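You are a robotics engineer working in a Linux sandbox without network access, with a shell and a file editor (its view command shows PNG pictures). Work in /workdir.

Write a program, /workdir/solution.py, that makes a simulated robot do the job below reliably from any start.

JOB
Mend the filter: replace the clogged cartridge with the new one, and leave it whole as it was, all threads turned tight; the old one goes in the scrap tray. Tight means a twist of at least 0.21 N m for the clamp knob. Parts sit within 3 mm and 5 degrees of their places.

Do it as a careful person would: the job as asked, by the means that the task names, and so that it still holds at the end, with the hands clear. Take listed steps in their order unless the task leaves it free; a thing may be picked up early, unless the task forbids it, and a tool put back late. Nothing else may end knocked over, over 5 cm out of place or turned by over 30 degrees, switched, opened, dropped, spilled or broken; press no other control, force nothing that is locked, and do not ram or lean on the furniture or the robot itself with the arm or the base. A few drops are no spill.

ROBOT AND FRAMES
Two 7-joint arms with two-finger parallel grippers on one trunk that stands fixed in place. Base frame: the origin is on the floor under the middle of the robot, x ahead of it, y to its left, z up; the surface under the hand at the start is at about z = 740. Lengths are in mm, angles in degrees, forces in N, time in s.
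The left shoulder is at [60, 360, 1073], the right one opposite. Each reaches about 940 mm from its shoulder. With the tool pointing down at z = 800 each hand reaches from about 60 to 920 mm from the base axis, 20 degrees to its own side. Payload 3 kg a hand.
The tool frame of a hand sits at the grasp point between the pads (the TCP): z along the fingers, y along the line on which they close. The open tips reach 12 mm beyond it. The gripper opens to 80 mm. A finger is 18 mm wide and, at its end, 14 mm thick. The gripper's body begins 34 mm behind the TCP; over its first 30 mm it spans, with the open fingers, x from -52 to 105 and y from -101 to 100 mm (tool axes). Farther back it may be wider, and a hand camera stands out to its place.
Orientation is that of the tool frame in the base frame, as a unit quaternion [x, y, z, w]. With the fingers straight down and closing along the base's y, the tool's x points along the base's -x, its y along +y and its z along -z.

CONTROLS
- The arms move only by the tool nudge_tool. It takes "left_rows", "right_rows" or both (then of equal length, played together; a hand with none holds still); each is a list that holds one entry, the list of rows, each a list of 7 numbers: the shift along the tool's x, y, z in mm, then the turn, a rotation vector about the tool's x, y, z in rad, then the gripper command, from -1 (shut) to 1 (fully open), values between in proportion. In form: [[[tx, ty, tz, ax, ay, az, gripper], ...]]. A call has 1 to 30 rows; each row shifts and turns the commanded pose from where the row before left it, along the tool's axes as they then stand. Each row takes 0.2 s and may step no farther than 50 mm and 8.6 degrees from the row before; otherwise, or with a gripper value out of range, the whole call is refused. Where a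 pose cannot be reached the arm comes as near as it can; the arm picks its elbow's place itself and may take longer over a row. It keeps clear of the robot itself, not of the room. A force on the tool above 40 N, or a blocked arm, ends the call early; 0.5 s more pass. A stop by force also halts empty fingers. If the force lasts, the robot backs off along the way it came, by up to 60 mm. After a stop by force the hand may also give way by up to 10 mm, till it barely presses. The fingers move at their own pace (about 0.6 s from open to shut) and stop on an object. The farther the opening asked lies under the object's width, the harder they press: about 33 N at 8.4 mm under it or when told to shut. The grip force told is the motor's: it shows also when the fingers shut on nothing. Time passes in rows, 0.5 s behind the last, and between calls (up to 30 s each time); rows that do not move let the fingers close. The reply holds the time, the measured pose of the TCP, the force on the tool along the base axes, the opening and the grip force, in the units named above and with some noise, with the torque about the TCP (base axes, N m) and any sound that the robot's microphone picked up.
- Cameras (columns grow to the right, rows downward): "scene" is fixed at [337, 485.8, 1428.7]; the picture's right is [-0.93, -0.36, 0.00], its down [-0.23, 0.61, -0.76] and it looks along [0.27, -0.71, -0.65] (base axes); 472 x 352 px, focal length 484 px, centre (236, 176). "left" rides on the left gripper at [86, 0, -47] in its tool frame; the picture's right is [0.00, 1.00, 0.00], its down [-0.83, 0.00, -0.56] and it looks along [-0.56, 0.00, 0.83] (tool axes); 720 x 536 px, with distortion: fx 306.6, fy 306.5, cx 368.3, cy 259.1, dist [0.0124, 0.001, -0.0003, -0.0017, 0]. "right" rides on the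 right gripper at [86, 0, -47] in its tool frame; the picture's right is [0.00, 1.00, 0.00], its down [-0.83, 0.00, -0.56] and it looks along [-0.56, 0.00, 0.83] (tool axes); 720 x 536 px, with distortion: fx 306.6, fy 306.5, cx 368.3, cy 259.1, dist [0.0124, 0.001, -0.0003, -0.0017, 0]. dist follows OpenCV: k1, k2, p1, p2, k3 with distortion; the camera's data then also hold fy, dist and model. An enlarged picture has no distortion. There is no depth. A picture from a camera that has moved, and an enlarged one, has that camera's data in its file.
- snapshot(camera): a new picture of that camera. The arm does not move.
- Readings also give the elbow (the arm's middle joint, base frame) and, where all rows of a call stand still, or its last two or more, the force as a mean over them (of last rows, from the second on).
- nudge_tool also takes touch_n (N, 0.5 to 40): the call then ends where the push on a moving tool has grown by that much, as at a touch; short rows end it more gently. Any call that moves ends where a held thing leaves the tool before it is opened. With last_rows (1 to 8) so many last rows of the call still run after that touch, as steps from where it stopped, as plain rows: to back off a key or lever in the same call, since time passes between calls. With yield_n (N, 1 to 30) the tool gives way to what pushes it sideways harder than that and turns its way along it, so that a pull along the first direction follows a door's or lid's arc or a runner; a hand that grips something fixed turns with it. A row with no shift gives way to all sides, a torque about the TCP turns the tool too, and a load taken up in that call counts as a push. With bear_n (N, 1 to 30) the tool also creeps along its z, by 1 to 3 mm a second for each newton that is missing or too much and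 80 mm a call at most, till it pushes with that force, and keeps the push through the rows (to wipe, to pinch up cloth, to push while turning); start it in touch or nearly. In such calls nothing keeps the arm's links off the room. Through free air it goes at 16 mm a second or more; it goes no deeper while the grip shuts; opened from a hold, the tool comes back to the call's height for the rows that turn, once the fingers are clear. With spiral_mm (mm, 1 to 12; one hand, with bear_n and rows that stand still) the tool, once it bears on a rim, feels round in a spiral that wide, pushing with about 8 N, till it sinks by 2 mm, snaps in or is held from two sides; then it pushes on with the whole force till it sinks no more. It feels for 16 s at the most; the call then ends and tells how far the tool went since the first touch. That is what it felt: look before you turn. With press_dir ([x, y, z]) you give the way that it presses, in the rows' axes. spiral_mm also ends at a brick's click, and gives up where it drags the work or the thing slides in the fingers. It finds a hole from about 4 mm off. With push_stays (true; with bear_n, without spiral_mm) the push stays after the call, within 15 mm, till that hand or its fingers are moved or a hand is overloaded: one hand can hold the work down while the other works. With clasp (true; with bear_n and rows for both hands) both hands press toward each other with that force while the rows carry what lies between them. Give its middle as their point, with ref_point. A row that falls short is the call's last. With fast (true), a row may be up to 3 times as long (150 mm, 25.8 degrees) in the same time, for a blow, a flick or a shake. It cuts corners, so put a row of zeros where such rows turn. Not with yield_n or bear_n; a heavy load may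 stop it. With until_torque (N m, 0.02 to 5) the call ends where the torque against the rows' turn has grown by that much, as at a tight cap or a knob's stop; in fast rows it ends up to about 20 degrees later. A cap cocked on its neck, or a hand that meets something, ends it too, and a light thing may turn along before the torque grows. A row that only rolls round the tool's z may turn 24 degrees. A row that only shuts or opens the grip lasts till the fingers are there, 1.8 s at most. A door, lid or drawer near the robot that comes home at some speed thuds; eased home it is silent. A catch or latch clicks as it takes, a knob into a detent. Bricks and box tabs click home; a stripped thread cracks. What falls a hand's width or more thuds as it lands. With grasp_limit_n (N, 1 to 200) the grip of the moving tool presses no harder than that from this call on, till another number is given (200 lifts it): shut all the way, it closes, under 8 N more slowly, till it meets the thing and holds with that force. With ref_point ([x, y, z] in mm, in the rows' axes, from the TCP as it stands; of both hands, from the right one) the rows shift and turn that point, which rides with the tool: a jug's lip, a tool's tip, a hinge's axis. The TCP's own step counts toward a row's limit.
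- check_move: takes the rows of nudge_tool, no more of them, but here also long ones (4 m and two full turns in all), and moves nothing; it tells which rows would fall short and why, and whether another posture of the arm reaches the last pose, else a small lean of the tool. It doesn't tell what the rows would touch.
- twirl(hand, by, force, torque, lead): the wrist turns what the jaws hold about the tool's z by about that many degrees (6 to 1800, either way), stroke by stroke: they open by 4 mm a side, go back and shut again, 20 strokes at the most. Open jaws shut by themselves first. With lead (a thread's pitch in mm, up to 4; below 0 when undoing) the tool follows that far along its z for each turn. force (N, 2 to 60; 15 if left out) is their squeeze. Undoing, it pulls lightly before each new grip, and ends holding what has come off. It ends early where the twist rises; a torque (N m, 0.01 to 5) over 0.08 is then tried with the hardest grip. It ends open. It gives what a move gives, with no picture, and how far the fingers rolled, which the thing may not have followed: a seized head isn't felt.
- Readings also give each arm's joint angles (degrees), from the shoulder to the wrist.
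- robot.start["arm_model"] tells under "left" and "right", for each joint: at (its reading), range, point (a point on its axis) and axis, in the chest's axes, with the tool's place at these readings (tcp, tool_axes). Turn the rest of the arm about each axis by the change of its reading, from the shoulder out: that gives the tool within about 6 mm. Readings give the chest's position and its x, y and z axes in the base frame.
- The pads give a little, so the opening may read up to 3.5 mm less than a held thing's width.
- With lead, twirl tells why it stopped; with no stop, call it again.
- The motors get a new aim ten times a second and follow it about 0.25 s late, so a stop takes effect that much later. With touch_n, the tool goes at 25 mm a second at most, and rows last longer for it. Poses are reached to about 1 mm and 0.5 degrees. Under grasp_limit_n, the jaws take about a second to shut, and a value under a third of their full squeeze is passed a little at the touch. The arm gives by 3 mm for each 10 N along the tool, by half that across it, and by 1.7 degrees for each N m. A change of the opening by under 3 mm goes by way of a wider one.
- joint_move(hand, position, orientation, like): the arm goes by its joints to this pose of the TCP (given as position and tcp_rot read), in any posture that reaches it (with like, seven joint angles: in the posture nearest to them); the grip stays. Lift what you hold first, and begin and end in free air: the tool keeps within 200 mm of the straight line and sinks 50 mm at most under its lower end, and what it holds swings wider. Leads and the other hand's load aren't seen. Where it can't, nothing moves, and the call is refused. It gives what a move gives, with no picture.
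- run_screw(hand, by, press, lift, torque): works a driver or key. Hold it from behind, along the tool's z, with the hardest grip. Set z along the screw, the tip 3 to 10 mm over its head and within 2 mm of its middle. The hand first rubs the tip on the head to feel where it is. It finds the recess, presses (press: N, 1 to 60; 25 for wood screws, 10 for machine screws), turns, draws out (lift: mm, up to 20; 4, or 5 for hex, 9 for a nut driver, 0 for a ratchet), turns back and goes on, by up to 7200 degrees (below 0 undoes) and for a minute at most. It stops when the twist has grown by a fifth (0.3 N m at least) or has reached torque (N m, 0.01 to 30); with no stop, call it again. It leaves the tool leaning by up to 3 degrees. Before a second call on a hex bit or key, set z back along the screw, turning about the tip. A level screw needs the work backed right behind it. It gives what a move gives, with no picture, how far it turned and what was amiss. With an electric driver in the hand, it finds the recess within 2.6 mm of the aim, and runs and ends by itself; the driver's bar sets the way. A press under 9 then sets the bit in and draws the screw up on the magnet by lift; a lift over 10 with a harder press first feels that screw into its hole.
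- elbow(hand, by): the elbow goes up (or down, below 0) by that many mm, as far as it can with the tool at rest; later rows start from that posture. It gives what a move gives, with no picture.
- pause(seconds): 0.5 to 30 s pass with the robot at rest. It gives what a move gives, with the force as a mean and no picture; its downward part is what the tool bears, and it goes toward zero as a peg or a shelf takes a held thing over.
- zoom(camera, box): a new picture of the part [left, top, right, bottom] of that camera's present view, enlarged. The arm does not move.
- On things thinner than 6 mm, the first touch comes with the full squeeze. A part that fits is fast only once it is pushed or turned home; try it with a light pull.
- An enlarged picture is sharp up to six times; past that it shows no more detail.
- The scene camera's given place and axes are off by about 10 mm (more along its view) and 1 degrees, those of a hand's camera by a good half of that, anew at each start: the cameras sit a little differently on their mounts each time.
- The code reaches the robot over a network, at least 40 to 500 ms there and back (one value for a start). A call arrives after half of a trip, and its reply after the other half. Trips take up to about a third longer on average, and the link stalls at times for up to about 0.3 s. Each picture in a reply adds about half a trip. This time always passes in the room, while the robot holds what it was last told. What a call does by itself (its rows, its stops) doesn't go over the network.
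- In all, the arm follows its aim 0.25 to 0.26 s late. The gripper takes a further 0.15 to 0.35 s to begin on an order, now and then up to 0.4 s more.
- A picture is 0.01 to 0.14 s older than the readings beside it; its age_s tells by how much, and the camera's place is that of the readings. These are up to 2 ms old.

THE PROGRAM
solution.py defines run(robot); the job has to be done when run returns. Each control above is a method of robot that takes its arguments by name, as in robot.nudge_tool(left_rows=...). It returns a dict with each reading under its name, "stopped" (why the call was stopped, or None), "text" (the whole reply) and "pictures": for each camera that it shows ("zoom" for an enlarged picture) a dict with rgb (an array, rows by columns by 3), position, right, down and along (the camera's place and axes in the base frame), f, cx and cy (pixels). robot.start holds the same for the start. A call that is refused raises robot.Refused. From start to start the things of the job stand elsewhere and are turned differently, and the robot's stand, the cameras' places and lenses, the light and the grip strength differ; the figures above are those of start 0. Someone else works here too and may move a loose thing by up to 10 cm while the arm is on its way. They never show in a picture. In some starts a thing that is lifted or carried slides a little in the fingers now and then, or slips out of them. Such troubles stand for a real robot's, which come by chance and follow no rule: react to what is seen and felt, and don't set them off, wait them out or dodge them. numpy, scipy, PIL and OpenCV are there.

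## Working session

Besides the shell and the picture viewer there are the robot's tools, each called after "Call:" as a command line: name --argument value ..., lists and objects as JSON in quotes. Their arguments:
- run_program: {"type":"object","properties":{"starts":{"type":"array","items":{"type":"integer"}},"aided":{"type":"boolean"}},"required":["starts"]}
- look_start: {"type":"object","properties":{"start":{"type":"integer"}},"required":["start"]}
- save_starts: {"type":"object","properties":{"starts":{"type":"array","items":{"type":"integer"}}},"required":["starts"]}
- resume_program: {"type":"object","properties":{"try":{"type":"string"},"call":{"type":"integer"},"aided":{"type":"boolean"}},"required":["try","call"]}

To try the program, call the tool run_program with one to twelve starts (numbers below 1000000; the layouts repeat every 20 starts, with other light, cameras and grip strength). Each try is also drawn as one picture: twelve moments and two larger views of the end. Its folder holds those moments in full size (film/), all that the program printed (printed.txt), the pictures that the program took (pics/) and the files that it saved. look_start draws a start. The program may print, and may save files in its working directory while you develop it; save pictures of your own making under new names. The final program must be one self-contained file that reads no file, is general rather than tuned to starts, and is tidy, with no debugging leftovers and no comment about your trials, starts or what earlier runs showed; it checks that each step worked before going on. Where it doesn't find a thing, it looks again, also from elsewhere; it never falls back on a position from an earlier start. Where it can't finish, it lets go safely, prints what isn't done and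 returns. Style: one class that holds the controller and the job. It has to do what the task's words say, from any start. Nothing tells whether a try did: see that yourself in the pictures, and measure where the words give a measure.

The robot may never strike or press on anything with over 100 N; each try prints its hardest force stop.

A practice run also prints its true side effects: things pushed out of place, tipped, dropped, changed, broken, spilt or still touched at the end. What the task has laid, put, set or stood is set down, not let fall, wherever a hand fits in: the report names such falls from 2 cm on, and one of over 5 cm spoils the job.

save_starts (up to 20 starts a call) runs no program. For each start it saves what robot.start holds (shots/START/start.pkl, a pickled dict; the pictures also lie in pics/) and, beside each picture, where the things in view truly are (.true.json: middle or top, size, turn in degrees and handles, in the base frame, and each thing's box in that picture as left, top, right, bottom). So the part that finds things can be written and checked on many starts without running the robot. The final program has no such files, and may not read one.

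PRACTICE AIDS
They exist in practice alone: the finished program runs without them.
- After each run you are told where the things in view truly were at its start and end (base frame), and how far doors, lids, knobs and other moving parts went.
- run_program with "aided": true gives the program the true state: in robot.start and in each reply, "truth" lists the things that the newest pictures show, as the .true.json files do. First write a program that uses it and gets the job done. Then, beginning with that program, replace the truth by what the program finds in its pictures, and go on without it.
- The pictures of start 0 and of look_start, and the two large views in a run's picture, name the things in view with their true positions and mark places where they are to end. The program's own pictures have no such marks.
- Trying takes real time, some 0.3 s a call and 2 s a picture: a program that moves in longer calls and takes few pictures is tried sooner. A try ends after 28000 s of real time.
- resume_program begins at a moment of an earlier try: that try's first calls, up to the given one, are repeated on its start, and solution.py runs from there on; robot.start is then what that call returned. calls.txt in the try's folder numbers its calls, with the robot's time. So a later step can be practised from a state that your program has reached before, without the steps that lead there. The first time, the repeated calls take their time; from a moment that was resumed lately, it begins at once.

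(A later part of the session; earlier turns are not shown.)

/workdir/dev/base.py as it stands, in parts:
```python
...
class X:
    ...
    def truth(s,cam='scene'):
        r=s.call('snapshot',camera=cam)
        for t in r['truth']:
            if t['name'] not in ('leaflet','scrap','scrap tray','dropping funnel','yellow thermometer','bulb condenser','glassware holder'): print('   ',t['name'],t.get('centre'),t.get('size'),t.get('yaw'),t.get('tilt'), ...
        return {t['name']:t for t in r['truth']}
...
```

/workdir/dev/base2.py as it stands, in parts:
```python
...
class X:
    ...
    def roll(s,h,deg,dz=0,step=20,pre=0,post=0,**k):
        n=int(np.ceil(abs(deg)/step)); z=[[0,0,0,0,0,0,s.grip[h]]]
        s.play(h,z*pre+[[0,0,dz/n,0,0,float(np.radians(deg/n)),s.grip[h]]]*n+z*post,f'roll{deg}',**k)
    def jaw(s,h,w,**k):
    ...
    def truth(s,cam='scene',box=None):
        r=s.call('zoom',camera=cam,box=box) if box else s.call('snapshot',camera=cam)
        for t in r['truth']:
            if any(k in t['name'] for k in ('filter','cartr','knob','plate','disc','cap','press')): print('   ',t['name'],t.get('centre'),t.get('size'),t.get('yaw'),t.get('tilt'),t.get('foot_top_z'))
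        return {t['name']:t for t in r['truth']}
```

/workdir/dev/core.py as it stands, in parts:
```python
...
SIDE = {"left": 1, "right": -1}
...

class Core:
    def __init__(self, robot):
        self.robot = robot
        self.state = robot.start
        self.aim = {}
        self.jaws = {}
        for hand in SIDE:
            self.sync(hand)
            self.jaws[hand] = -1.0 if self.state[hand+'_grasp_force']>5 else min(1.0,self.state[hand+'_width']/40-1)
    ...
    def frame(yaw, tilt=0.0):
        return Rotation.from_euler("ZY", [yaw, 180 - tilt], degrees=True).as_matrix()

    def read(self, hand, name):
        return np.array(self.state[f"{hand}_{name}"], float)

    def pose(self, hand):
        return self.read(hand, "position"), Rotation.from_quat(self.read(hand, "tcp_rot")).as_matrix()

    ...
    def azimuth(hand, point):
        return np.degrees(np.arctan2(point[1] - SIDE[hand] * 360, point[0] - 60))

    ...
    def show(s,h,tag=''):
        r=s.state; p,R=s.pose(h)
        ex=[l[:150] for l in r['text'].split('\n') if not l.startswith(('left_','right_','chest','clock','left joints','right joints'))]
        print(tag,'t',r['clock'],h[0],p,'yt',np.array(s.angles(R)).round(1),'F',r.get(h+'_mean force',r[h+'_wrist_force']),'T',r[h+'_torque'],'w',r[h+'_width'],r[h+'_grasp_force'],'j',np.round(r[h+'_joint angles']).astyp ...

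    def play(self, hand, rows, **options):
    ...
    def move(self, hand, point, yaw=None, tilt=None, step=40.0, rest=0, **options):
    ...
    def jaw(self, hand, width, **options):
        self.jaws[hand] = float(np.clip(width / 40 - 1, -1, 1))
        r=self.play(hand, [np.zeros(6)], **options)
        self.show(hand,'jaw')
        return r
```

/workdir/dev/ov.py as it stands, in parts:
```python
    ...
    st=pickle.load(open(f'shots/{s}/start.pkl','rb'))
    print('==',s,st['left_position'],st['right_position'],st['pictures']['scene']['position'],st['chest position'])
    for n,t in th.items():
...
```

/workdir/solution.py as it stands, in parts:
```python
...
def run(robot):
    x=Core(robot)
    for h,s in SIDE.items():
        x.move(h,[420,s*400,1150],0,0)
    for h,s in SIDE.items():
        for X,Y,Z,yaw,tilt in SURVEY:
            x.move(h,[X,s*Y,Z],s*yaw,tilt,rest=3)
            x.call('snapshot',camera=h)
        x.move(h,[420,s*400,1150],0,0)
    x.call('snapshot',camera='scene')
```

View /workdir/dev/m.png

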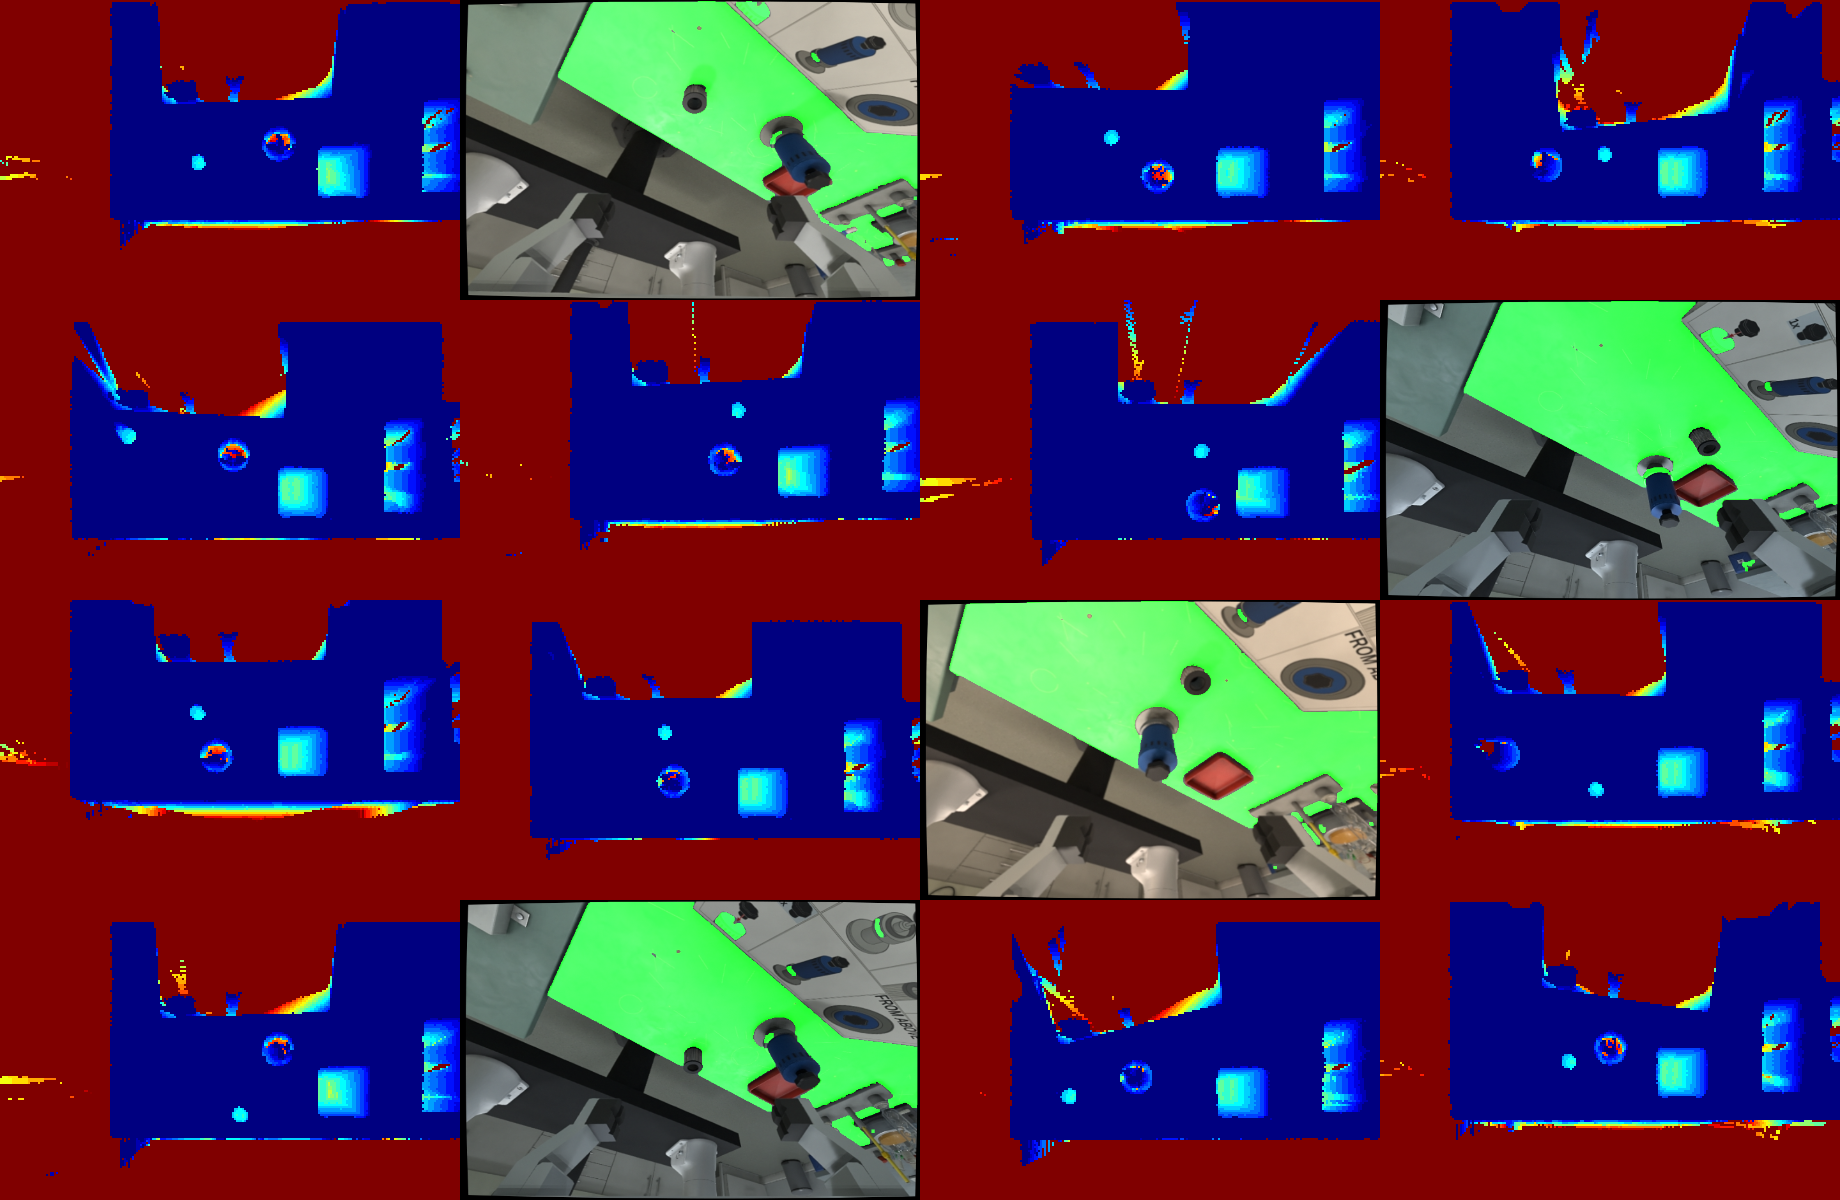

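```bash
cd /workdir; python3 - <<'E'
s=open('dev/core.py').read()
s=s.replace("        print(tag,'t',r['clock']","        log(tag,'t',r['clock']").replace("class Core:","LOG=open('log.txt','w',buffering=1)\ndef log(*a): print(*a,file=LOG)\nclass Core:")
open('dev/core.py','w').write(s)
E
cat > dev/aided.py <<'E'

SURVEY=[(480,170,1120,0,0),(560,60,1070,55,0),(500,130,1090,-5,-25),(560,230,1080,-80,15),(620,120,1060,-140,0)]
PARTS={'knob':dict(seat=143,radius=16.5,height=28,grip=24,width=32,name='clamp knob'),
 'hood':dict(seat=55,radius=29,height=88,grip=73,width=57,name='filter hood'),
 'plate':dict(seat=115,radius=21.5,height=22,grip=20,width=17.3,name='pressure plate'),
 'old':dict(seat=55,radius=21,height=60,grip=67,width=40.5,name='clogged cartridge'),
 'new':dict(seat=55,radius=21,height=60,grip=67,width=40.5,name='new cartridge'),
 'base':dict(name='filter base'),'tray':dict(name='scrap tray'),'leaflet':dict(name='leaflet')}
class Lost(Exception): pass
class Job(Core):
    def call(s,name,**k):
        r=super().call(name,**k)
        for t in r.get('truth',[]):
            if r.get('pictures'): s.T[t['name']]=t
        return r
    def t(s,n): return s.T[PARTS[n]['name']]
    def look(s,h,tag,zoom=None):
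        r=s.call('zoom',camera=h,box=zoom) if zoom else s.call('snapshot',camera=h)
        s.n+=1
        rec=dict(tag=tag,hand=h,pic=list(r['pictures'].values())[0],truth=r['truth'],pos=s.pose(h),width=s.state[h+'_width'],stack=list(s.stack),held=s.held)
        import pickle; p=dict(rec['pic']); cv2.imwrite(f'v{s.n:03d}.png',np.array(p.pop('rgb'))[...,::-1]); rec['pic']=p; pickle.dump(rec,open(f'v{s.n:03d}.pkl','wb'))
        log('  LOOK',s.n,tag,[(t['name'][:9],t.get('centre'),t.get('tilt')) for t in r['truth'] if t['name'] in [q['name'] for q in PARTS.values()][:6]])
    def reach(s,h,p): return np.hypot(p[0]-60,p[1]-SIDE[h]*360)
    def outline(s,width):
        P=[(x,y*(width/2+o),z) for x in(-9,9) for y in(-1,1) for o,z in((14,12),(22,-10),(40,-34))]
        P+=[(x,y,z) for y in np.linspace(-101,101,11) for x,z in((-22,-34),(0,-34),(22,-34),(32,-64),(-32,-64))]
        P+=[(-53,y,z) for y in(-45,-15,15,45) for z in(-51,-89)]
        P+=[(x,y,z) for y in(-14,14) for x,z in((92,-54),(109,-75),(73,-68),(50,-85))]
        P+=[(r*np.cos(a),r*np.sin(a),z) for r,z in((45,-112),(48,-150),(50,-190),(50,-230)) for a in np.arange(8)*np.pi/4]
        return np.array(P,float)
    def obstacles(s,skip):
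        O=[]
        for n in('knob','hood','plate','old','new'):
            if n not in skip and n not in s.stack and n!=s.held: c=s.t(n)['centre']; O.append((c[0],c[1],PARTS[n]['radius'],s.t(n)['foot_top_z'][1]))
        if 'base' not in skip: c=s.t('base')['centre']; O+=[(c[0],c[1],45,750),(c[0],c[1],33,885),(c[0],c[1],17,911)]
        t=s.t('tray')
        for a in np.radians(t['yaw']+45+90*np.arange(4)): O.append((t['centre'][0]+42*np.cos(a),t['centre'][1]+42*np.sin(a),42,768))
        return np.array(O)
    def foreign(s,P):
        t=s.t('leaflet'); a=np.radians(t['yaw']); d=P[...,:2]-t['centre'][:2]
        return np.maximum(abs(d@[np.cos(a),np.sin(a)])-210,abs(d@[-np.sin(a),np.cos(a)])-96)
    def clearance(s,P,skip=()):
        O=s.obstacles(skip)
        c=np.maximum(np.linalg.norm(P[...,None,:2]-O[:,:2],axis=-1)-O[:,2],P[...,None,2]-O[:,3]).min(-1)
        return np.minimum(c,s.foreign(P)+(P[...,2]-740)/2.5).min(-1)
    def best_yaw(s,h,p,width,skip):
        az=s.azimuth(h,p); yaws=az-SIDE[h]*np.arange(-90,181,15)
        c=np.array([s.clearance(p+s.outline(width)@s.frame(y).T,skip) for y in yaws])
        k=np.argmax(np.minimum(c,30)-abs(yaws)*0.03)
        return yaws[k],c[k]
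    def spot(s,h,n):
        b=np.array(s.t('base')['centre'][:2]); best=[]
        for x in np.arange(500,780,20.):
            for y in b[1]+np.arange(-240,241,20.):
                if s.reach(h,(x,y))>770 or y>320: continue
                room=s.clearance(np.array([[x,y,740.]]))-PARTS[n]['radius']
                if room>25: best.append((min(room,70)-0.1*np.hypot(x-b[0],y-b[1]),x,y))
        out=[]
        for sc,x,y in sorted(best)[::-1][:40]:
            yaw,c=s.best_yaw(h,np.array([x,y,740+PARTS[n]['grip']]),PARTS[n]['width']+16,())
            out.append((sc+2*min(c,25),x,y,yaw,c))
        log('spot',n,max(out)); return max(out)[1:4]
    def retire(s,h):
        p=s.aim[h][0]
        if p[2]<1050: s.move(h,[p[0],p[1],1060])
        s.move(h,[420,SIDE[h]*400,1150],0,0)
    def go(s,h,p,yaw=None,tilt=0,top=980,**k):
        q=s.aim[h][0]; z=max(top,p[2])
        if q[2]<z-2: s.check(s.move(h,[q[0],q[1],z]))
        s.check(s.move(h,[p[0],p[1],z],yaw,tilt,**(k if z==p[2] else{})))
        if z>p[2]: s.check(s.move(h,p,**k))
    def check(s,r):
        if r: raise Lost(r)
    def settle(s,h,p,tol=0.35):
        for i in range(5):
            e=p-s.pose(h)[0]
            if np.linalg.norm(e[:2])<tol: break
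            s.check(s.move(h,s.aim[h][0]+e*[0.8,0.8,0.5],rest=2))
    def hold_base(s,h):
        c=np.array(s.t('base')['centre'],float); best=[]
        for phi in s.azimuth(h,c)-SIDE[h]*np.arange(35,86,5):
            d=np.array([np.cos(np.radians(phi)),np.sin(np.radians(phi)),0]); p=np.array([c[0],c[1],793])-8*d
            cl=min(s.clearance(p-b*d+s.outline(80)@s.frame(phi+180,-82).T,('base',)) for b in(0,20))
            best.append((min(cl,12)-0.1*abs(phi-s.azimuth(h,c)+SIDE[h]*60),phi,p,d,cl))
        _,phi,p,d,cl=max(best,key=lambda b:b[0]); log('helper',phi,cl)
        s.jaw(h,80); s.back=p-70*d+[0,0,70]
        s.check(s.move(h,s.back+[0,0,200],phi+180,-82)); s.check(s.move(h,s.back,rest=2)); s.look(h,'helper')
        s.check(s.move(h,p-20*d+[0,0,20],step=15)); s.check(s.move(h,p,step=4,touch_n=4,rest=2)); s.settle(h,p,0.6)
        s.jaw(h,0)
    def free_base(s,h):
        s.jaw(h,80); s.move(h,s.back,step=10); s.look(h,'helper after'); s.move(h,s.back+[0,0,200])
    def roll(s,h,deg,dz=0,step=20,**k):
        n=int(np.ceil(abs(deg)/step)); r=s.play(h,[np.r_[0,0,dz/n,0,0,np.radians(deg/n)]]*n,**k); s.show(h,f'roll{deg}'); return r
    def pull(s,h):
        r=s.move(h,s.aim[h][0]+[0,0,5],step=1,touch_n=3,rest=2); return bool(r)
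    def unscrew(s,h,g):
        s.hold_base(g)
        c=np.array(s.t('knob')['centre'],float); az=s.azimuth(h,c); y0=az-SIDE[h]*45-120
        s.jaw(h,40); s.go(h,[c[0],c[1],945],0,top=1000,rest=2); s.look(h,'knob on'); s.move(h,[c[0],c[1],935],y0,rest=2); s.look(h,'knob on')
        z=907.
        s.check(s.move(h,[c[0],c[1],z],step=3,touch_n=3,rest=2)); s.settle(h,np.array([c[0],c[1],z]))
        for i in range(16):
            s.jaw(h,0); s.check(s.roll(h,-240,-0.667)); z+=0.667
            if not s.pull(h): break
            s.move(h,[c[0],c[1],z]); s.jaw(h,40); s.check(s.roll(h,240))
        s.stack.remove('knob'); s.held='knob'; s.look(h,'knob off')
        s.check(s.move(h,[c[0],c[1],940],step=5,rest=2)); s.look(h,'held')
        s.check(s.move(h,[c[0],c[1],990])); s.free_base(g); s.retire(g)
    def take(s,h,n):
        P=PARTS[n]; on=n in s.stack
        for i in range(3):
            t=s.t('base' if on else n); c=np.array(t['centre'],float); z=740+(P['seat'] if on else 0); p=np.array([c[0],c[1],z+P['grip']])
            yaw=s.best_yaw(h,p,P['width']+16,('base',) if on else (n,))[0]
            s.jaw(h,min(80,P['width']+18)); s.go(h,p+[0,0,70],yaw,top=940,rest=2); s.look(h,'find '+n)
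            if s.t(n)['tilt']>10: raise Lost('tipped '+n)
            if np.hypot(*(np.array(s.t('base' if on else n)['centre'])-c)[:2])<2: break
        s.check(s.move(h,p+[0,0,25],step=15,rest=1)); s.look(h,'near '+n)
        s.check(s.move(h,p,step=3,touch_n=3,rest=2)); s.settle(h,p,0.6)
        s.jaw(h,0); s.held=n
        if on: s.stack.remove(n)
        s.look(h,'gripped '+n)
        s.check(s.move(h,p+[0,0,20],step=4)); s.check(s.move(h,[p[0],p[1],912+P['grip']],step=12 if on else 30,rest=2)); s.look(h,'held '+n)
    def put(s,h,n,x,y,yaw,floor=740):
        P=PARTS[n]; s.go(h,[x,y,floor+P['grip']+30],yaw,top=912+P['grip'],rest=1); s.look(h,'over '+n)
        r=s.move(h,[x,y,floor+P['grip']-8],step=2,touch_n=3)
        s.jaw(h,min(80,P['width']+16)); s.held=None; s.move(h,[x,y,floor+P['grip']+70],step=12,rest=1); s.look(h,'left '+n)
    def mount(s,h,n):
        P=PARTS[n]; c=np.array(s.t('base')['centre'],float); p=np.array([c[0],c[1],903+P['grip']])
        yaw=s.azimuth(h,c)-SIDE[h]*45+120 if n=='knob' else 0
        s.go(h,p+[0,0,9],yaw,top=912+P['grip'],rest=2); s.look(h,'aim '+n); s.look(h,'aim '+n,[248,170,488,440])
        c=np.array(s.t('base')['centre'],float); c[:2]+=s.pose(h)[0][:2]*0
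        z=740+P['seat']+P['grip']+(6.7 if n=='knob' else 0)
        for off in [(0,0),(1,0),(-1,0),(0,1),(0,-1),(1.5,1.5),(-1.5,1.5),(-1.5,-1.5),(1.5,-1.5)]:
            p[:2]=c[:2]+off; s.check(s.move(h,p,step=4,rest=2)); s.settle(h,p)
            r=s.move(h,[*s.aim[h][0][:2],z-4],step=2,touch_n=2.5); s.look(h,'down '+n)
            log('MOUNT',n,off,s.pose(h)[0]-[c[0],c[1],z])
            if s.pose(h)[0][2]<z+2: break
            p[2]=s.pose(h)[0][2]+5; s.move(h,[*s.aim[h][0][:2],p[2]],step=2)
        else: raise Lost('no fit '+n)
        s.stack.append(n); s.held=None
        if n!='knob': s.jaw(h,P['width']+16); s.move(h,[p[0],p[1],945],step=8,rest=2); s.look(h,'mounted '+n)
    def screw(s,h):
        c=s.aim[h][0].copy(); 
        for i in range(16):
            r=s.roll(h,240,bear_n=5,until_torque=0.12)
            if r: break
            z=s.pose(h)[0][2]; log('pull',s.pull(h) if i<2 else '')
            s.jaw(h,40); s.move(h,[c[0],c[1],z+1]); s.check(s.roll(h,-240)); s.jaw(h,0)
        s.look(h,'seated')
        for i in range(12):
            s.roll(h,6,step=3); s.call('pause',seconds=0.5); s.show(h,'p'); s.show(s.g,'g')
            if s.state[h+'_torque'][2]>0.42: break
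        s.jaw(h,42); s.move(h,[c[0],c[1],950],step=8,rest=2); s.look(h,'done')
    def mend(s):
        s.T={t['name']:t for t in s.state['truth']}; s.n=0; s.stack=['old','plate','hood','knob']; s.held=None
        for h in SIDE: s.retire(h)
        for h,sg in SIDE.items():
            for X,Y,Z,yaw,tilt in SURVEY:
                s.move(h,[X,sg*Y,Z],sg*yaw,tilt,rest=3); s.look(h,'survey')
            s.retire(h)
        h=min(SIDE,key=lambda h:max(s.reach(h,s.t(n)['centre']) for n in('base','new','tray'))); g=s.g='left' if h=='right' else 'right'
        s.unscrew(h,g); s.put(h,'knob',*s.spot(h,'knob'))
        s.T.setdefault('pressure plate',dict(tilt=0))
        for n in('hood','plate'): s.take(h,n); s.put(h,n,*s.spot(h,n))
        s.take(h,'old'); c=s.t('tray')['centre']; p=np.array([c[0],c[1],811.]); s.put(h,'old',c[0],c[1],s.best_yaw(h,p,56,())[0],744)
        for n in('new','plate','hood'): s.take(h,n); s.mount(h,n)
        s.take(h,'knob'); s.go(h,[*s.aim[h][0][:2],1000]); s.hold_base(g); s.mount(h,'knob'); s.screw(h)
        s.move(h,s.aim[h][0]+[0,0,80]); s.free_base(g); s.retire(g); s.retire(h)
def run(robot):
    j=Job(robot)
    try: j.mend()
    except Lost as e:
        print('LOST',str(e)[:200]); j.call('pause',seconds=2)
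        for h in SIDE: j.look(h,'lost')
E
cat dev/core.py dev/aided.py > solution.py
```

```text
(no output)
```

Call:
run_program --starts '[1]' --aided true

```text
start 1: the program ran to its end; ended at 206 s after 123 calls; force stops 1, the hardest at 53 N; side effects: mf hood is still touched; picture: runs/014_start1/film.png
truly, at the start (base frame, mm): filter base middle [556.0, 2.0, 817.0], turned -141.0 degrees; new cartridge middle [651.0, 118.0, 770.0], turned 84.0 degrees; filter hood middle [556.0, 2.0, 839.0], turned -141.0 degrees; clamp knob middle [556.0, 2.0, 897.0], turned -141.0 degrees; scrap top [565.0, -205.0, 744.0], turned -90.0 degrees; leaflet middle [868.0, 137.0, 873.0], turned -91.0 degrees; yellow thermometer middle [630.0, -450.0, 861.0], turned -90.0 degrees; dropping funnel middle [552.0, -450.0, 846.0], turned -90.0 degrees; bulb condenser middle [716.0, -450.0, 850.0], turned -90.0 degrees; scrap tray middle [565.0, -205.0, 754.0], turned -90.0 degrees; glassware holder middle [630.0, -450.0, 782.0], turned -90.0 degrees
truly, at the end (base frame, mm): filter base middle [556.0, 2.0, 817.0], turned -140.0 degrees; new cartridge middle [651.0, 118.0, 770.0], turned 84.0 degrees; filter hood middle [555.0, 2.0, 839.0], turned -140.0 degrees; clamp knob middle [520.0, 116.0, 754.0], turned 27.0 degrees; scrap top [565.0, -205.0, 744.0], turned -90.0 degrees; scrap tray middle [565.0, -205.0, 754.0], turned -90.0 degrees; leaflet middle [868.0, 137.0, 873.0], turned -91.0 degrees; bulb condenser middle [716.0, -450.0, 850.0], turned -90.0 degrees
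LOST stopped in row 4 (left hand): the force on the tool changed by as much as was asked; the commanded pose now lies on the row's line, as far along as the tool got
```

```bash
cd /workdir; ls runs/014_start1 | head -5; sed -n '/^helper/,$p' runs/014_start1/log.txt | cut -c1-235 | awk 'NR<24 || NR>62'
```

```text
calls.txt
film
film.png
log.txt
pics
helper 121.12341507115482 4.016975997562795
jaw t 44.9 r [ 419.6 -400.9 1149.2] yt [-0.1 -0. ] F [-0.06, 0.25, 0.09] T [0.02, 0.01, -0.01] w 80.0 0.0 j [-15 -36   7 141   4  75 -10] 
->[ 596.3  -64.8 1063. ] t 48.2 r [ 596.6  -65.5 1063.7] yt [-58.6 -81.9] F [0.1, 0.1, 1.0] T [-0.02, 0.02, 0.0] w 80.0 0.1 j [-10  32  23  97  62  96  53] 
->[596.3 -64.8 863. ] t 50.4 r [596.8 -65.2 862.7] yt [-58.8 -81.9] F [0.07, 0.18, -0.13] T [0.0, -0.02, -0.01] w 80.0 0.1 j [-6 53 20 91 56 88 40] 
  LOOK 11 helper [('filter ba', [556.0, 2.0, 817.0], 0), ('new cartr', [651.0, 118.0, 770.0], 0), ('filter ho', [556.0, 2.0, 839.0], 0), ('clamp kno', [556.0, 2.0, 897.0], 0)]
->[570.5 -22.  813. ] t 52.0 r [570.6 -22.3 813.3] yt [-58.7 -82. ] F [-0.8, 0.0, 0.9] T [-0.02, -0.01, 0.01] w 80.0 0.0 j [-2 57 21 92 58 82 37] 
->[560.1  -4.8 793. ] t 54.5 r [560.5  -6.1 792.6] yt [-58.8 -81.9] F [0.11, -0.19, -0.02] T [0.0, -0.03, -0.03] w 80.0 0.1 j [-1 60 21 92 58 80 36] 
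->[559.8  -3.8 793.2] t 55.7 r [560.   -4.5 792.8] yt [-58.8 -81.9] F [0.09, -0.05, -0.13] T [0.0, 0.0, -0.01] w 80.0 0.1 j [-1 60 21 92 58 80 36] 
jaw t 57.3 r [560.1  -4.5 792.8] yt [-58.8 -81.9] F [-0.09, 0.03, 0.1] T [-0.01, 0.01, 0.01] w 65.1 39.7 j [-1 60 21 92 58 80 36] 
jaw t 58.7 l [ 420.3  400.8 1149.9] yt [-0. -0.] F [0.03, 0.1, 0.2] T [0.01, 0.03, 0.01] w 40.0 0.0 j [-12 -36   5 141   3  75  -9] 
->[ 556.    2. 1000.] t 61.8 l [556.7   1.9 999.1] yt [-0.  -0.1] F [-0.6, 0.3, 0.9] T [0.03, -0.02, -0.02] w 40.0 0.1 j [  4  18  35 109 -12  56  44] 
->[556.   2. 945.] t 63.1 l [556.3   2.9 943.8] yt [-0. -0.] F [0.39, -0.02, -0.72] T [-0.02, -0.05, 0.0] w 40.0 0.0 j [  5  22  33 112 -16  50  46] 
  LOOK 12 knob on [('filter ba', [556.0, 2.0, 817.0], 0), ('new cartr', [651.0, 118.0, 770.0], 0), ('filter ho', [556.0, 2.0, 839.0], 0), ('clamp kno', [556.0, 2.0, 897.0], 0)]
->[556.   2. 935.] t 69.5 l [555.4   1.8 933.8] yt [159.   -0.1] F [-0.21, -0.35, 0.15] T [0.0, -0.03, 0.0] w 40.0 0.1 j [ -21   40   64  110  -43   58 -138] 
  LOOK 13 knob on [('filter ba', [556.0, 2.0, 817.0], 0), ('new cartr', [651.0, 118.0, 770.0], 0), ('filter ho', [556.0, 2.0, 839.0], 0), ('clamp kno', [556.0, 2.0, 897.0], 0)]
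->[556.   2. 907.] t 72.6 l [556.    1.7 906.1] yt [159.1  -0.1] F [-0.07, -0.07, -0.11] T [0.01, 0.02, 0.0] w 40.0 0.1 j [ -20   43   62  110  -46   56 -136] 
jaw t 73.7 l [556.1   1.9 906.2] yt [159.1  -0.1] F [0.09, 0.21, 0.11] T [-0.1, -0.05, 0.05] w 31.9 40.0 j [ -20   43   62  111  -46   56 -136] 
roll-240 t 76.7 l [556.6   2.4 906.8] yt [39.3  0.1] F [0.4, -0.2, 0.3] T [-0.02, 0.05, 0.04] w 31.9 40.3 j [ 15  24  22 113 -13  45  84] 
->[556.    2.  912.7] t 77.8 l [556.6   2.3 906.8] yt [39.2  0.1] F [1.1, 0.3, -0.7] T [-0.05, 0.02, 0.0] w 31.9 40.0 j [ 15  24  22 113 -13  45  84] ["stopped in row 3 (left hand): the force on the tool changed by as much as was asked
->[556.    2.  907.7] t 78.5 l [556.1   2.3 907. ] yt [39.2  0.2] F [3.6, 0.9, -2.0] T [-0.01, -0.03, -0.01] w 31.9 40.4 j [ 15  24  22 113 -13  45  84] 
jaw t 80.0 l [555.5   1.4 907.7] yt [39.2  0.2] F [0.79, 0.07, -0.47] T [0.03, 0.02, 0.03] w 39.8 0.0 j [ 15  24  22 113 -13  45  84] 
roll240 t 82.9 l [554.7   1.8 908. ] yt [158.8  -0.3] F [-0.1, 0.1, -0.3] T [-0.01, -0.03, 0.03] w 39.8 0.1 j [ -19   42   62  111  -45   56 -137] 
jaw t 83.9 l [555.3   2.2 908. ] yt [159.   -0.3] F [0.48, 0.66, 0.35] T [0.07, -0.04, 0.03] w 31.7 40.3 j [ -19   42   61  111  -45   56 -137] 
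jaw t 152.3 l [554.5   1.9 911.6] yt [39.3 -0.1] F [1.12, 0.21, -0.19] T [-0.01, -0.01, 0.02] w 39.4 0.0 j [ 22  23  14 113  -8  45  80] 
roll240 t 155.3 l [555.3   1.8 912.2] yt [158.8   0.4] F [-0.1, 0.0, -0.3] T [0.04, 0.01, 0.01] w 39.4 0.1 j [ -13   35   53  111  -36   52 -142] 
jaw t 156.4 l [555.7   2.4 912.5] yt [159.    0.3] F [0.41, 0.68, -0.01] T [0.0, -0.02, 0.02] w 31.9 39.7 j [ -13   35   53  111  -36   52 -142] 
roll-240 t 159.4 l [555.6   2.6 913.2] yt [39.4 -0. ] F [1.4, 0.1, -2.9] T [-0.04, -0.16, 0.07] w 31.9 39.2 j [ 23  22  14 114  -7  45  80] 
->[556.   2. 918.] t 160.6 l [555.8   2.4 913.2] yt [39.3 -0. ] F [0.6, 0.7, 0.4] T [-0.03, 0.01, 0.03] w 31.9 40.0 j [ 23  22  14 113  -7  45  80] ["stopped in row 3 (left hand): the force on the tool changed by as much as was asked; 
->[556.   2. 913.] t 161.3 l [555.7   1.8 913.2] yt [39.3  0. ] F [2.0, 0.6, 0.4] T [-0.08, -0.14, 0.0] w 31.9 39.5 j [ 23  23  14 113  -8  45  80] 
jaw t 162.5 l [555.5   1.5 913. ] yt [39.3 -0.1] F [0.63, 0.41, -0.24] T [0.02, 0.02, 0.04] w 39.9 0.0 j [ 23  23  14 113  -7  46  80] 
roll240 t 165.4 l [555.5   1.9 912.3] yt [158.7   0.2] F [0.0, -0.6, 0.0] T [-0.04, 0.0, -0.01] w 39.9 0.1 j [ -12   35   53  111  -35   52 -143] 
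jaw t 166.6 l [555.6   2.  912.3] yt [159.3   0.2] F [0.45, 0.96, 0.06] T [0.05, -0.01, 0.01] w 31.8 39.8 j [ -12   35   53  111  -35   52 -142] 
roll-240 t 169.5 l [555.3   1.8 914. ] yt [39.2 -0.2] F [0.4, 0.3, -0.8] T [-0.03, 0.03, -0.04] w 31.8 39.8 j [ 23  23  14 113  -7  46  80] 
->[556.    2.  918.7] t 171.6 l [555.4   1.7 918.3] yt [38.9 -0.2] F [-0.08, 0.51, -0.31] T [-0.01, 0.03, -0.01] w 31.8 39.3 j [ 23  22  14 113  -7  46  79] 
  LOOK 14 knob off [('filter ba', [556.0, 2.0, 817.0], 0), ('new cartr', [651.0, 118.0, 770.0], 0), ('filter ho', [555.0, 2.0, 839.0], 0), ('clamp kno', [555.0, 2.0, 909.0], 1)]
->[556.   2. 940.] t 173.7 l [555.4   1.2 940.1] yt [38.9 -0.2] F [0.11, 0.17, -0.28] T [-0.01, -0.02, -0.02] w 31.8 40.2 j [ 22  20  14 112  -6  49  79] 
  LOOK 15 held [('filter ba', [556.0, 2.0, 817.0], 0), ('new cartr', [651.0, 118.0, 770.0], 0), ('filter ho', [555.0, 2.0, 839.0], 0), ('clamp kno', [555.0, 1.0, 931.0], 1)]
->[556.   2. 990.] t 174.7 l [555.7   1.3 990.2] yt [38.9 -0.2] F [0.0, 0.4, -0.1] T [-0.01, -0.02, 0.0] w 31.8 39.9 j [ 22  16  15 110  -5  55  78] 
jaw t 175.9 r [559.6  -4.1 792.8] yt [-58.8 -81.7] F [0.24, -0.12, -0.28] T [-0.02, -0.01, 0.01] w 80.0 0.0 j [-1 59 21 92 58 79 35] 
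->[596.3 -64.8 863. ] t 178.4 r [595.1 -65.1 863.1] yt [-59.1 -81.7] F [-0.2, -0.6, -0.3] T [0.0, 0.03, 0.0] w 80.0 0.1 j [-6 52 20 92 56 87 40] 
  LOOK 16 helper after [('filter ba', [556.0, 2.0, 817.0], 0), ('new cartr', [651.0, 118.0, 770.0], 0), ('filter ho', [555.0, 2.0, 839.0], 0), ('clamp kno', [556.0, 1.0, 981.0], 1)]
->[ 596.3  -64.8 1063. ] t 180.3 r [ 593.8  -64.  1063.1] yt [-59.  -81.6] F [1.0, -0.1, -0.1] T [0.01, -0.03, 0.03] w 80.0 0.0 j [-10  31  24  98  61  94  53] 
->[ 420 -400 1150] t 181.5 r [ 567.1 -108.3 1078.9] yt [-49.3 -68.3] F [0.5, 0.5, 1.5] T [-0.05, -0.12, -0.05] w 80.0 0.1 j [-10  24  22  98  48  99  51] ['stops so far: 1, the hardest at 53 N', 'stopped in row 4 (left hand): the force
spot knob (np.float64(106.75764371420252), np.float64(500.0), np.float64(122.0), np.float64(-28.409358521561682), np.float64(30.210794317000442))
->[500. 122. 936.] t 184.2 l [506.4 108.9 945.5] yt [-35.2   1.8] F [-0.1, -0.3, -0.3] T [-0.01, -0.02, 0.01] w 31.8 40.4 j [ 13   4  17 135  -8  40   0] ['stops so far: 1, the hardest at 53 N']
->[500. 122. 794.] t 185.7 l [515.4 114.3 804.7] yt [-35.7   1.9] F [0.9, -0.1, 0.3] T [0.02, -0.01, 0.01] w 31.8 40.4 j [ 16  24  11 134 -22  22  10] ['stops so far: 1, the hardest at 53 N']
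  LOOK 17 over knob [('filter ba', [556.0, 2.0, 817.0], 0), ('new cartr', [651.0, 118.0, 770.0], 0), ('filter ho', [555.0, 2.0, 839.0], 0), ('clamp kno', [516.0, 115.0, 795.0], 4)]
->[500. 122. 756.] t 190.4 l [518.  115.2 765.8] yt [-35.6   1.9] F [-0.1, 0.0, -0.1] T [0.0, 0.01, -0.02] w 31.8 40.2 j [ 18  30   8 132 -25  18  13] ['stops so far: 1, the hardest at 53 N']
jaw t 191.5 l [518.  115.2 765.8] yt [-35.7   1.9] F [-0.3, 0.06, -0.06] T [-0.01, -0.01, -0.02] w 47.6 0.1 j [ 18  30   8 132 -25  18  13] ['stops so far: 1, the hardest at 53 N']
->[500. 122. 834.] t 193.7 l [512.6 113.  843.8] yt [-35.6   1.9] F [0.2, 0.0, -0.3] T [-0.03, 0.04, -0.01] w 47.6 0.0 j [ 14  18  13 135 -18  26   7] ['stops so far: 1, the hardest at 53 N']
  LOOK 18 left knob [('filter ba', [556.0, 2.0, 817.0], 0), ('new cartr', [651.0, 118.0, 770.0], 0), ('filter ho', [555.0, 2.0, 839.0], 0), ('clamp kno', [520.0, 116.0, 754.0], 0)]
jaw t 194.9 l [512.6 112.9 843.8] yt [-35.7   1.9] F [-0.1, -0.03, 0.06] T [-0.04, 0.0, -0.02] w 74.5 0.0 j [ 14  18  13 135 -18  26   7] ['stops so far: 1, the hardest at 53 N']
->[500. 122. 940.] t 196.1 l [505.5 108.8 948.5] yt [-35.7   2. ] F [-0.9, 0.3, -0.8] T [0.01, 0.01, 0.0] w 74.5 0.1 j [ 12   3  18 135  -7  40   0] ['stops so far: 1, the hardest at 53 N']
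->[556.   2. 940.] t 198.3 l [546.7 -17.8 947.9] yt [-12.8   3.1] F [0.8, 1.3, -0.4] T [-0.01, 0.0, -0.01] w 74.5 0.1 j [ 22  20  18 112 -13  48  34] ['stops so far: 1, the hardest at 53 N']
->[556.   2. 938.] t 200.2 l [547.4 -16.8 944.7] yt [-12.8   3.1] F [-0.05, -0.12, 0.05] T [-0.02, -0.01, 0.0] w 74.5 0.1 j [ 22  20  17 113 -13  47  34] ['stops so far: 1, the hardest at 53 N']
  LOOK 19 find hood [('filter ba', [556.0, 2.0, 817.0], 0), ('new cartr', [651.0, 118.0, 770.0], 0), ('filter ho', [555.0, 2.0, 839.0], 0), ('clamp kno', [520.0, 116.0, 754.0], 0)]
->[556.   2. 893.] t 201.8 l [549.  -14.8 900.1] yt [-12.8   3.1] F [0.2, -0.3, 0.5] T [-0.02, 0.02, -0.02] w 74.5 0.2 j [ 23  24  16 114 -16  42  36] ['stops so far: 1, the hardest at 53 N']
  LOOK 20 near hood [('filter ba', [556.0, 2.0, 817.0], 0), ('new cartr', [651.0, 118.0, 770.0], 0), ('filter ho', [555.0, 2.0, 839.0], 0), ('clamp kno', [520.0, 116.0, 754.0], 0)]
->[556.   2. 868.] t 203.3 l [549.7 -15.5 894. ] yt [-12.8   3.1] F [0.0, 0.9, -0.1] T [0.0, -0.03, -0.01] w 74.5 0.1 j [ 23  25  16 113 -16  42  36] ['stops so far: 1, the hardest at 53 N', "stopped in row 4 (left hand): the force on 
  LOOK 21 lost [('filter ba', [556.0, 2.0, 817.0], 0), ('new cartr', [651.0, 118.0, 770.0], 0), ('filter ho', [555.0, 2.0, 839.0], 0), ('clamp kno', [520.0, 116.0, 754.0], 0)]
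  LOOK 22 lost [('filter ba', [556.0, 2.0, 817.0], 0), ('new cartr', [651.0, 118.0, 770.0], 0), ('filter ho', [555.0, 2.0, 839.0], 0), ('clamp kno', [520.0, 116.0, 754.0], 0)]
```

```bash
cd /workdir; grep 'stops so far' runs/014_start1/log.txt | head -1; ls runs/014_start1/film; grep -n 'stop' runs/014_start1/calls.txt | tail -3; ls -l --time-style=full-iso runs/014_start1/*.pkl | awk '{print $7,$9}' | sed 's/\..*\// /' | tr '\n' ' '
```

```text
->[ 420 -400 1150] t 181.5 r [ 567.1 -108.3 1078.9] yt [-49.3 -68.3] F [0.5, 0.5, 1.5] T [-0.05, -0.12, -0.05] w 80.0 0.1 j [-10  24  22  98  48  99  51] ['stops so far: 1, the hardest at 53 N', 'stopped in row 4 (left hand): the force on the tool passed its limit at 53 N (the readings are from after the stop) (hand on the other arm); the comma']
00_0s.png
01_20s.png
02_33s.png
03_50s.png
04_70s.png
05_83s.png
06_100s.png
07_113s.png
08_135s.png
09_159s.png
10_178s.png
11_206s.png
04:24:39 v001.pkl 04:24:43 v002.pkl 04:24:47 v003.pkl 04:24:53 v004.pkl 04:24:58 v005.pkl 04:25:04 v006.pkl 04:25:08 v007.pkl 04:25:12 v008.pkl 04:25:16 v009.pkl 04:25:19 v010.pkl 04:25:30 v011.pkl 04:25:51 v012.pkl 04:26:07 v013.pkl 04:30:52 v014.pkl 04:30:57 v015.pkl 04:31:04 v016.pkl 04:31:12 v017.pkl 04:31:20 v018.pkl 04:31:25 v019.pkl 04:31:28 v020.pkl 04:31:33 v021.pkl 04:31:34 v022.pkl 
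```

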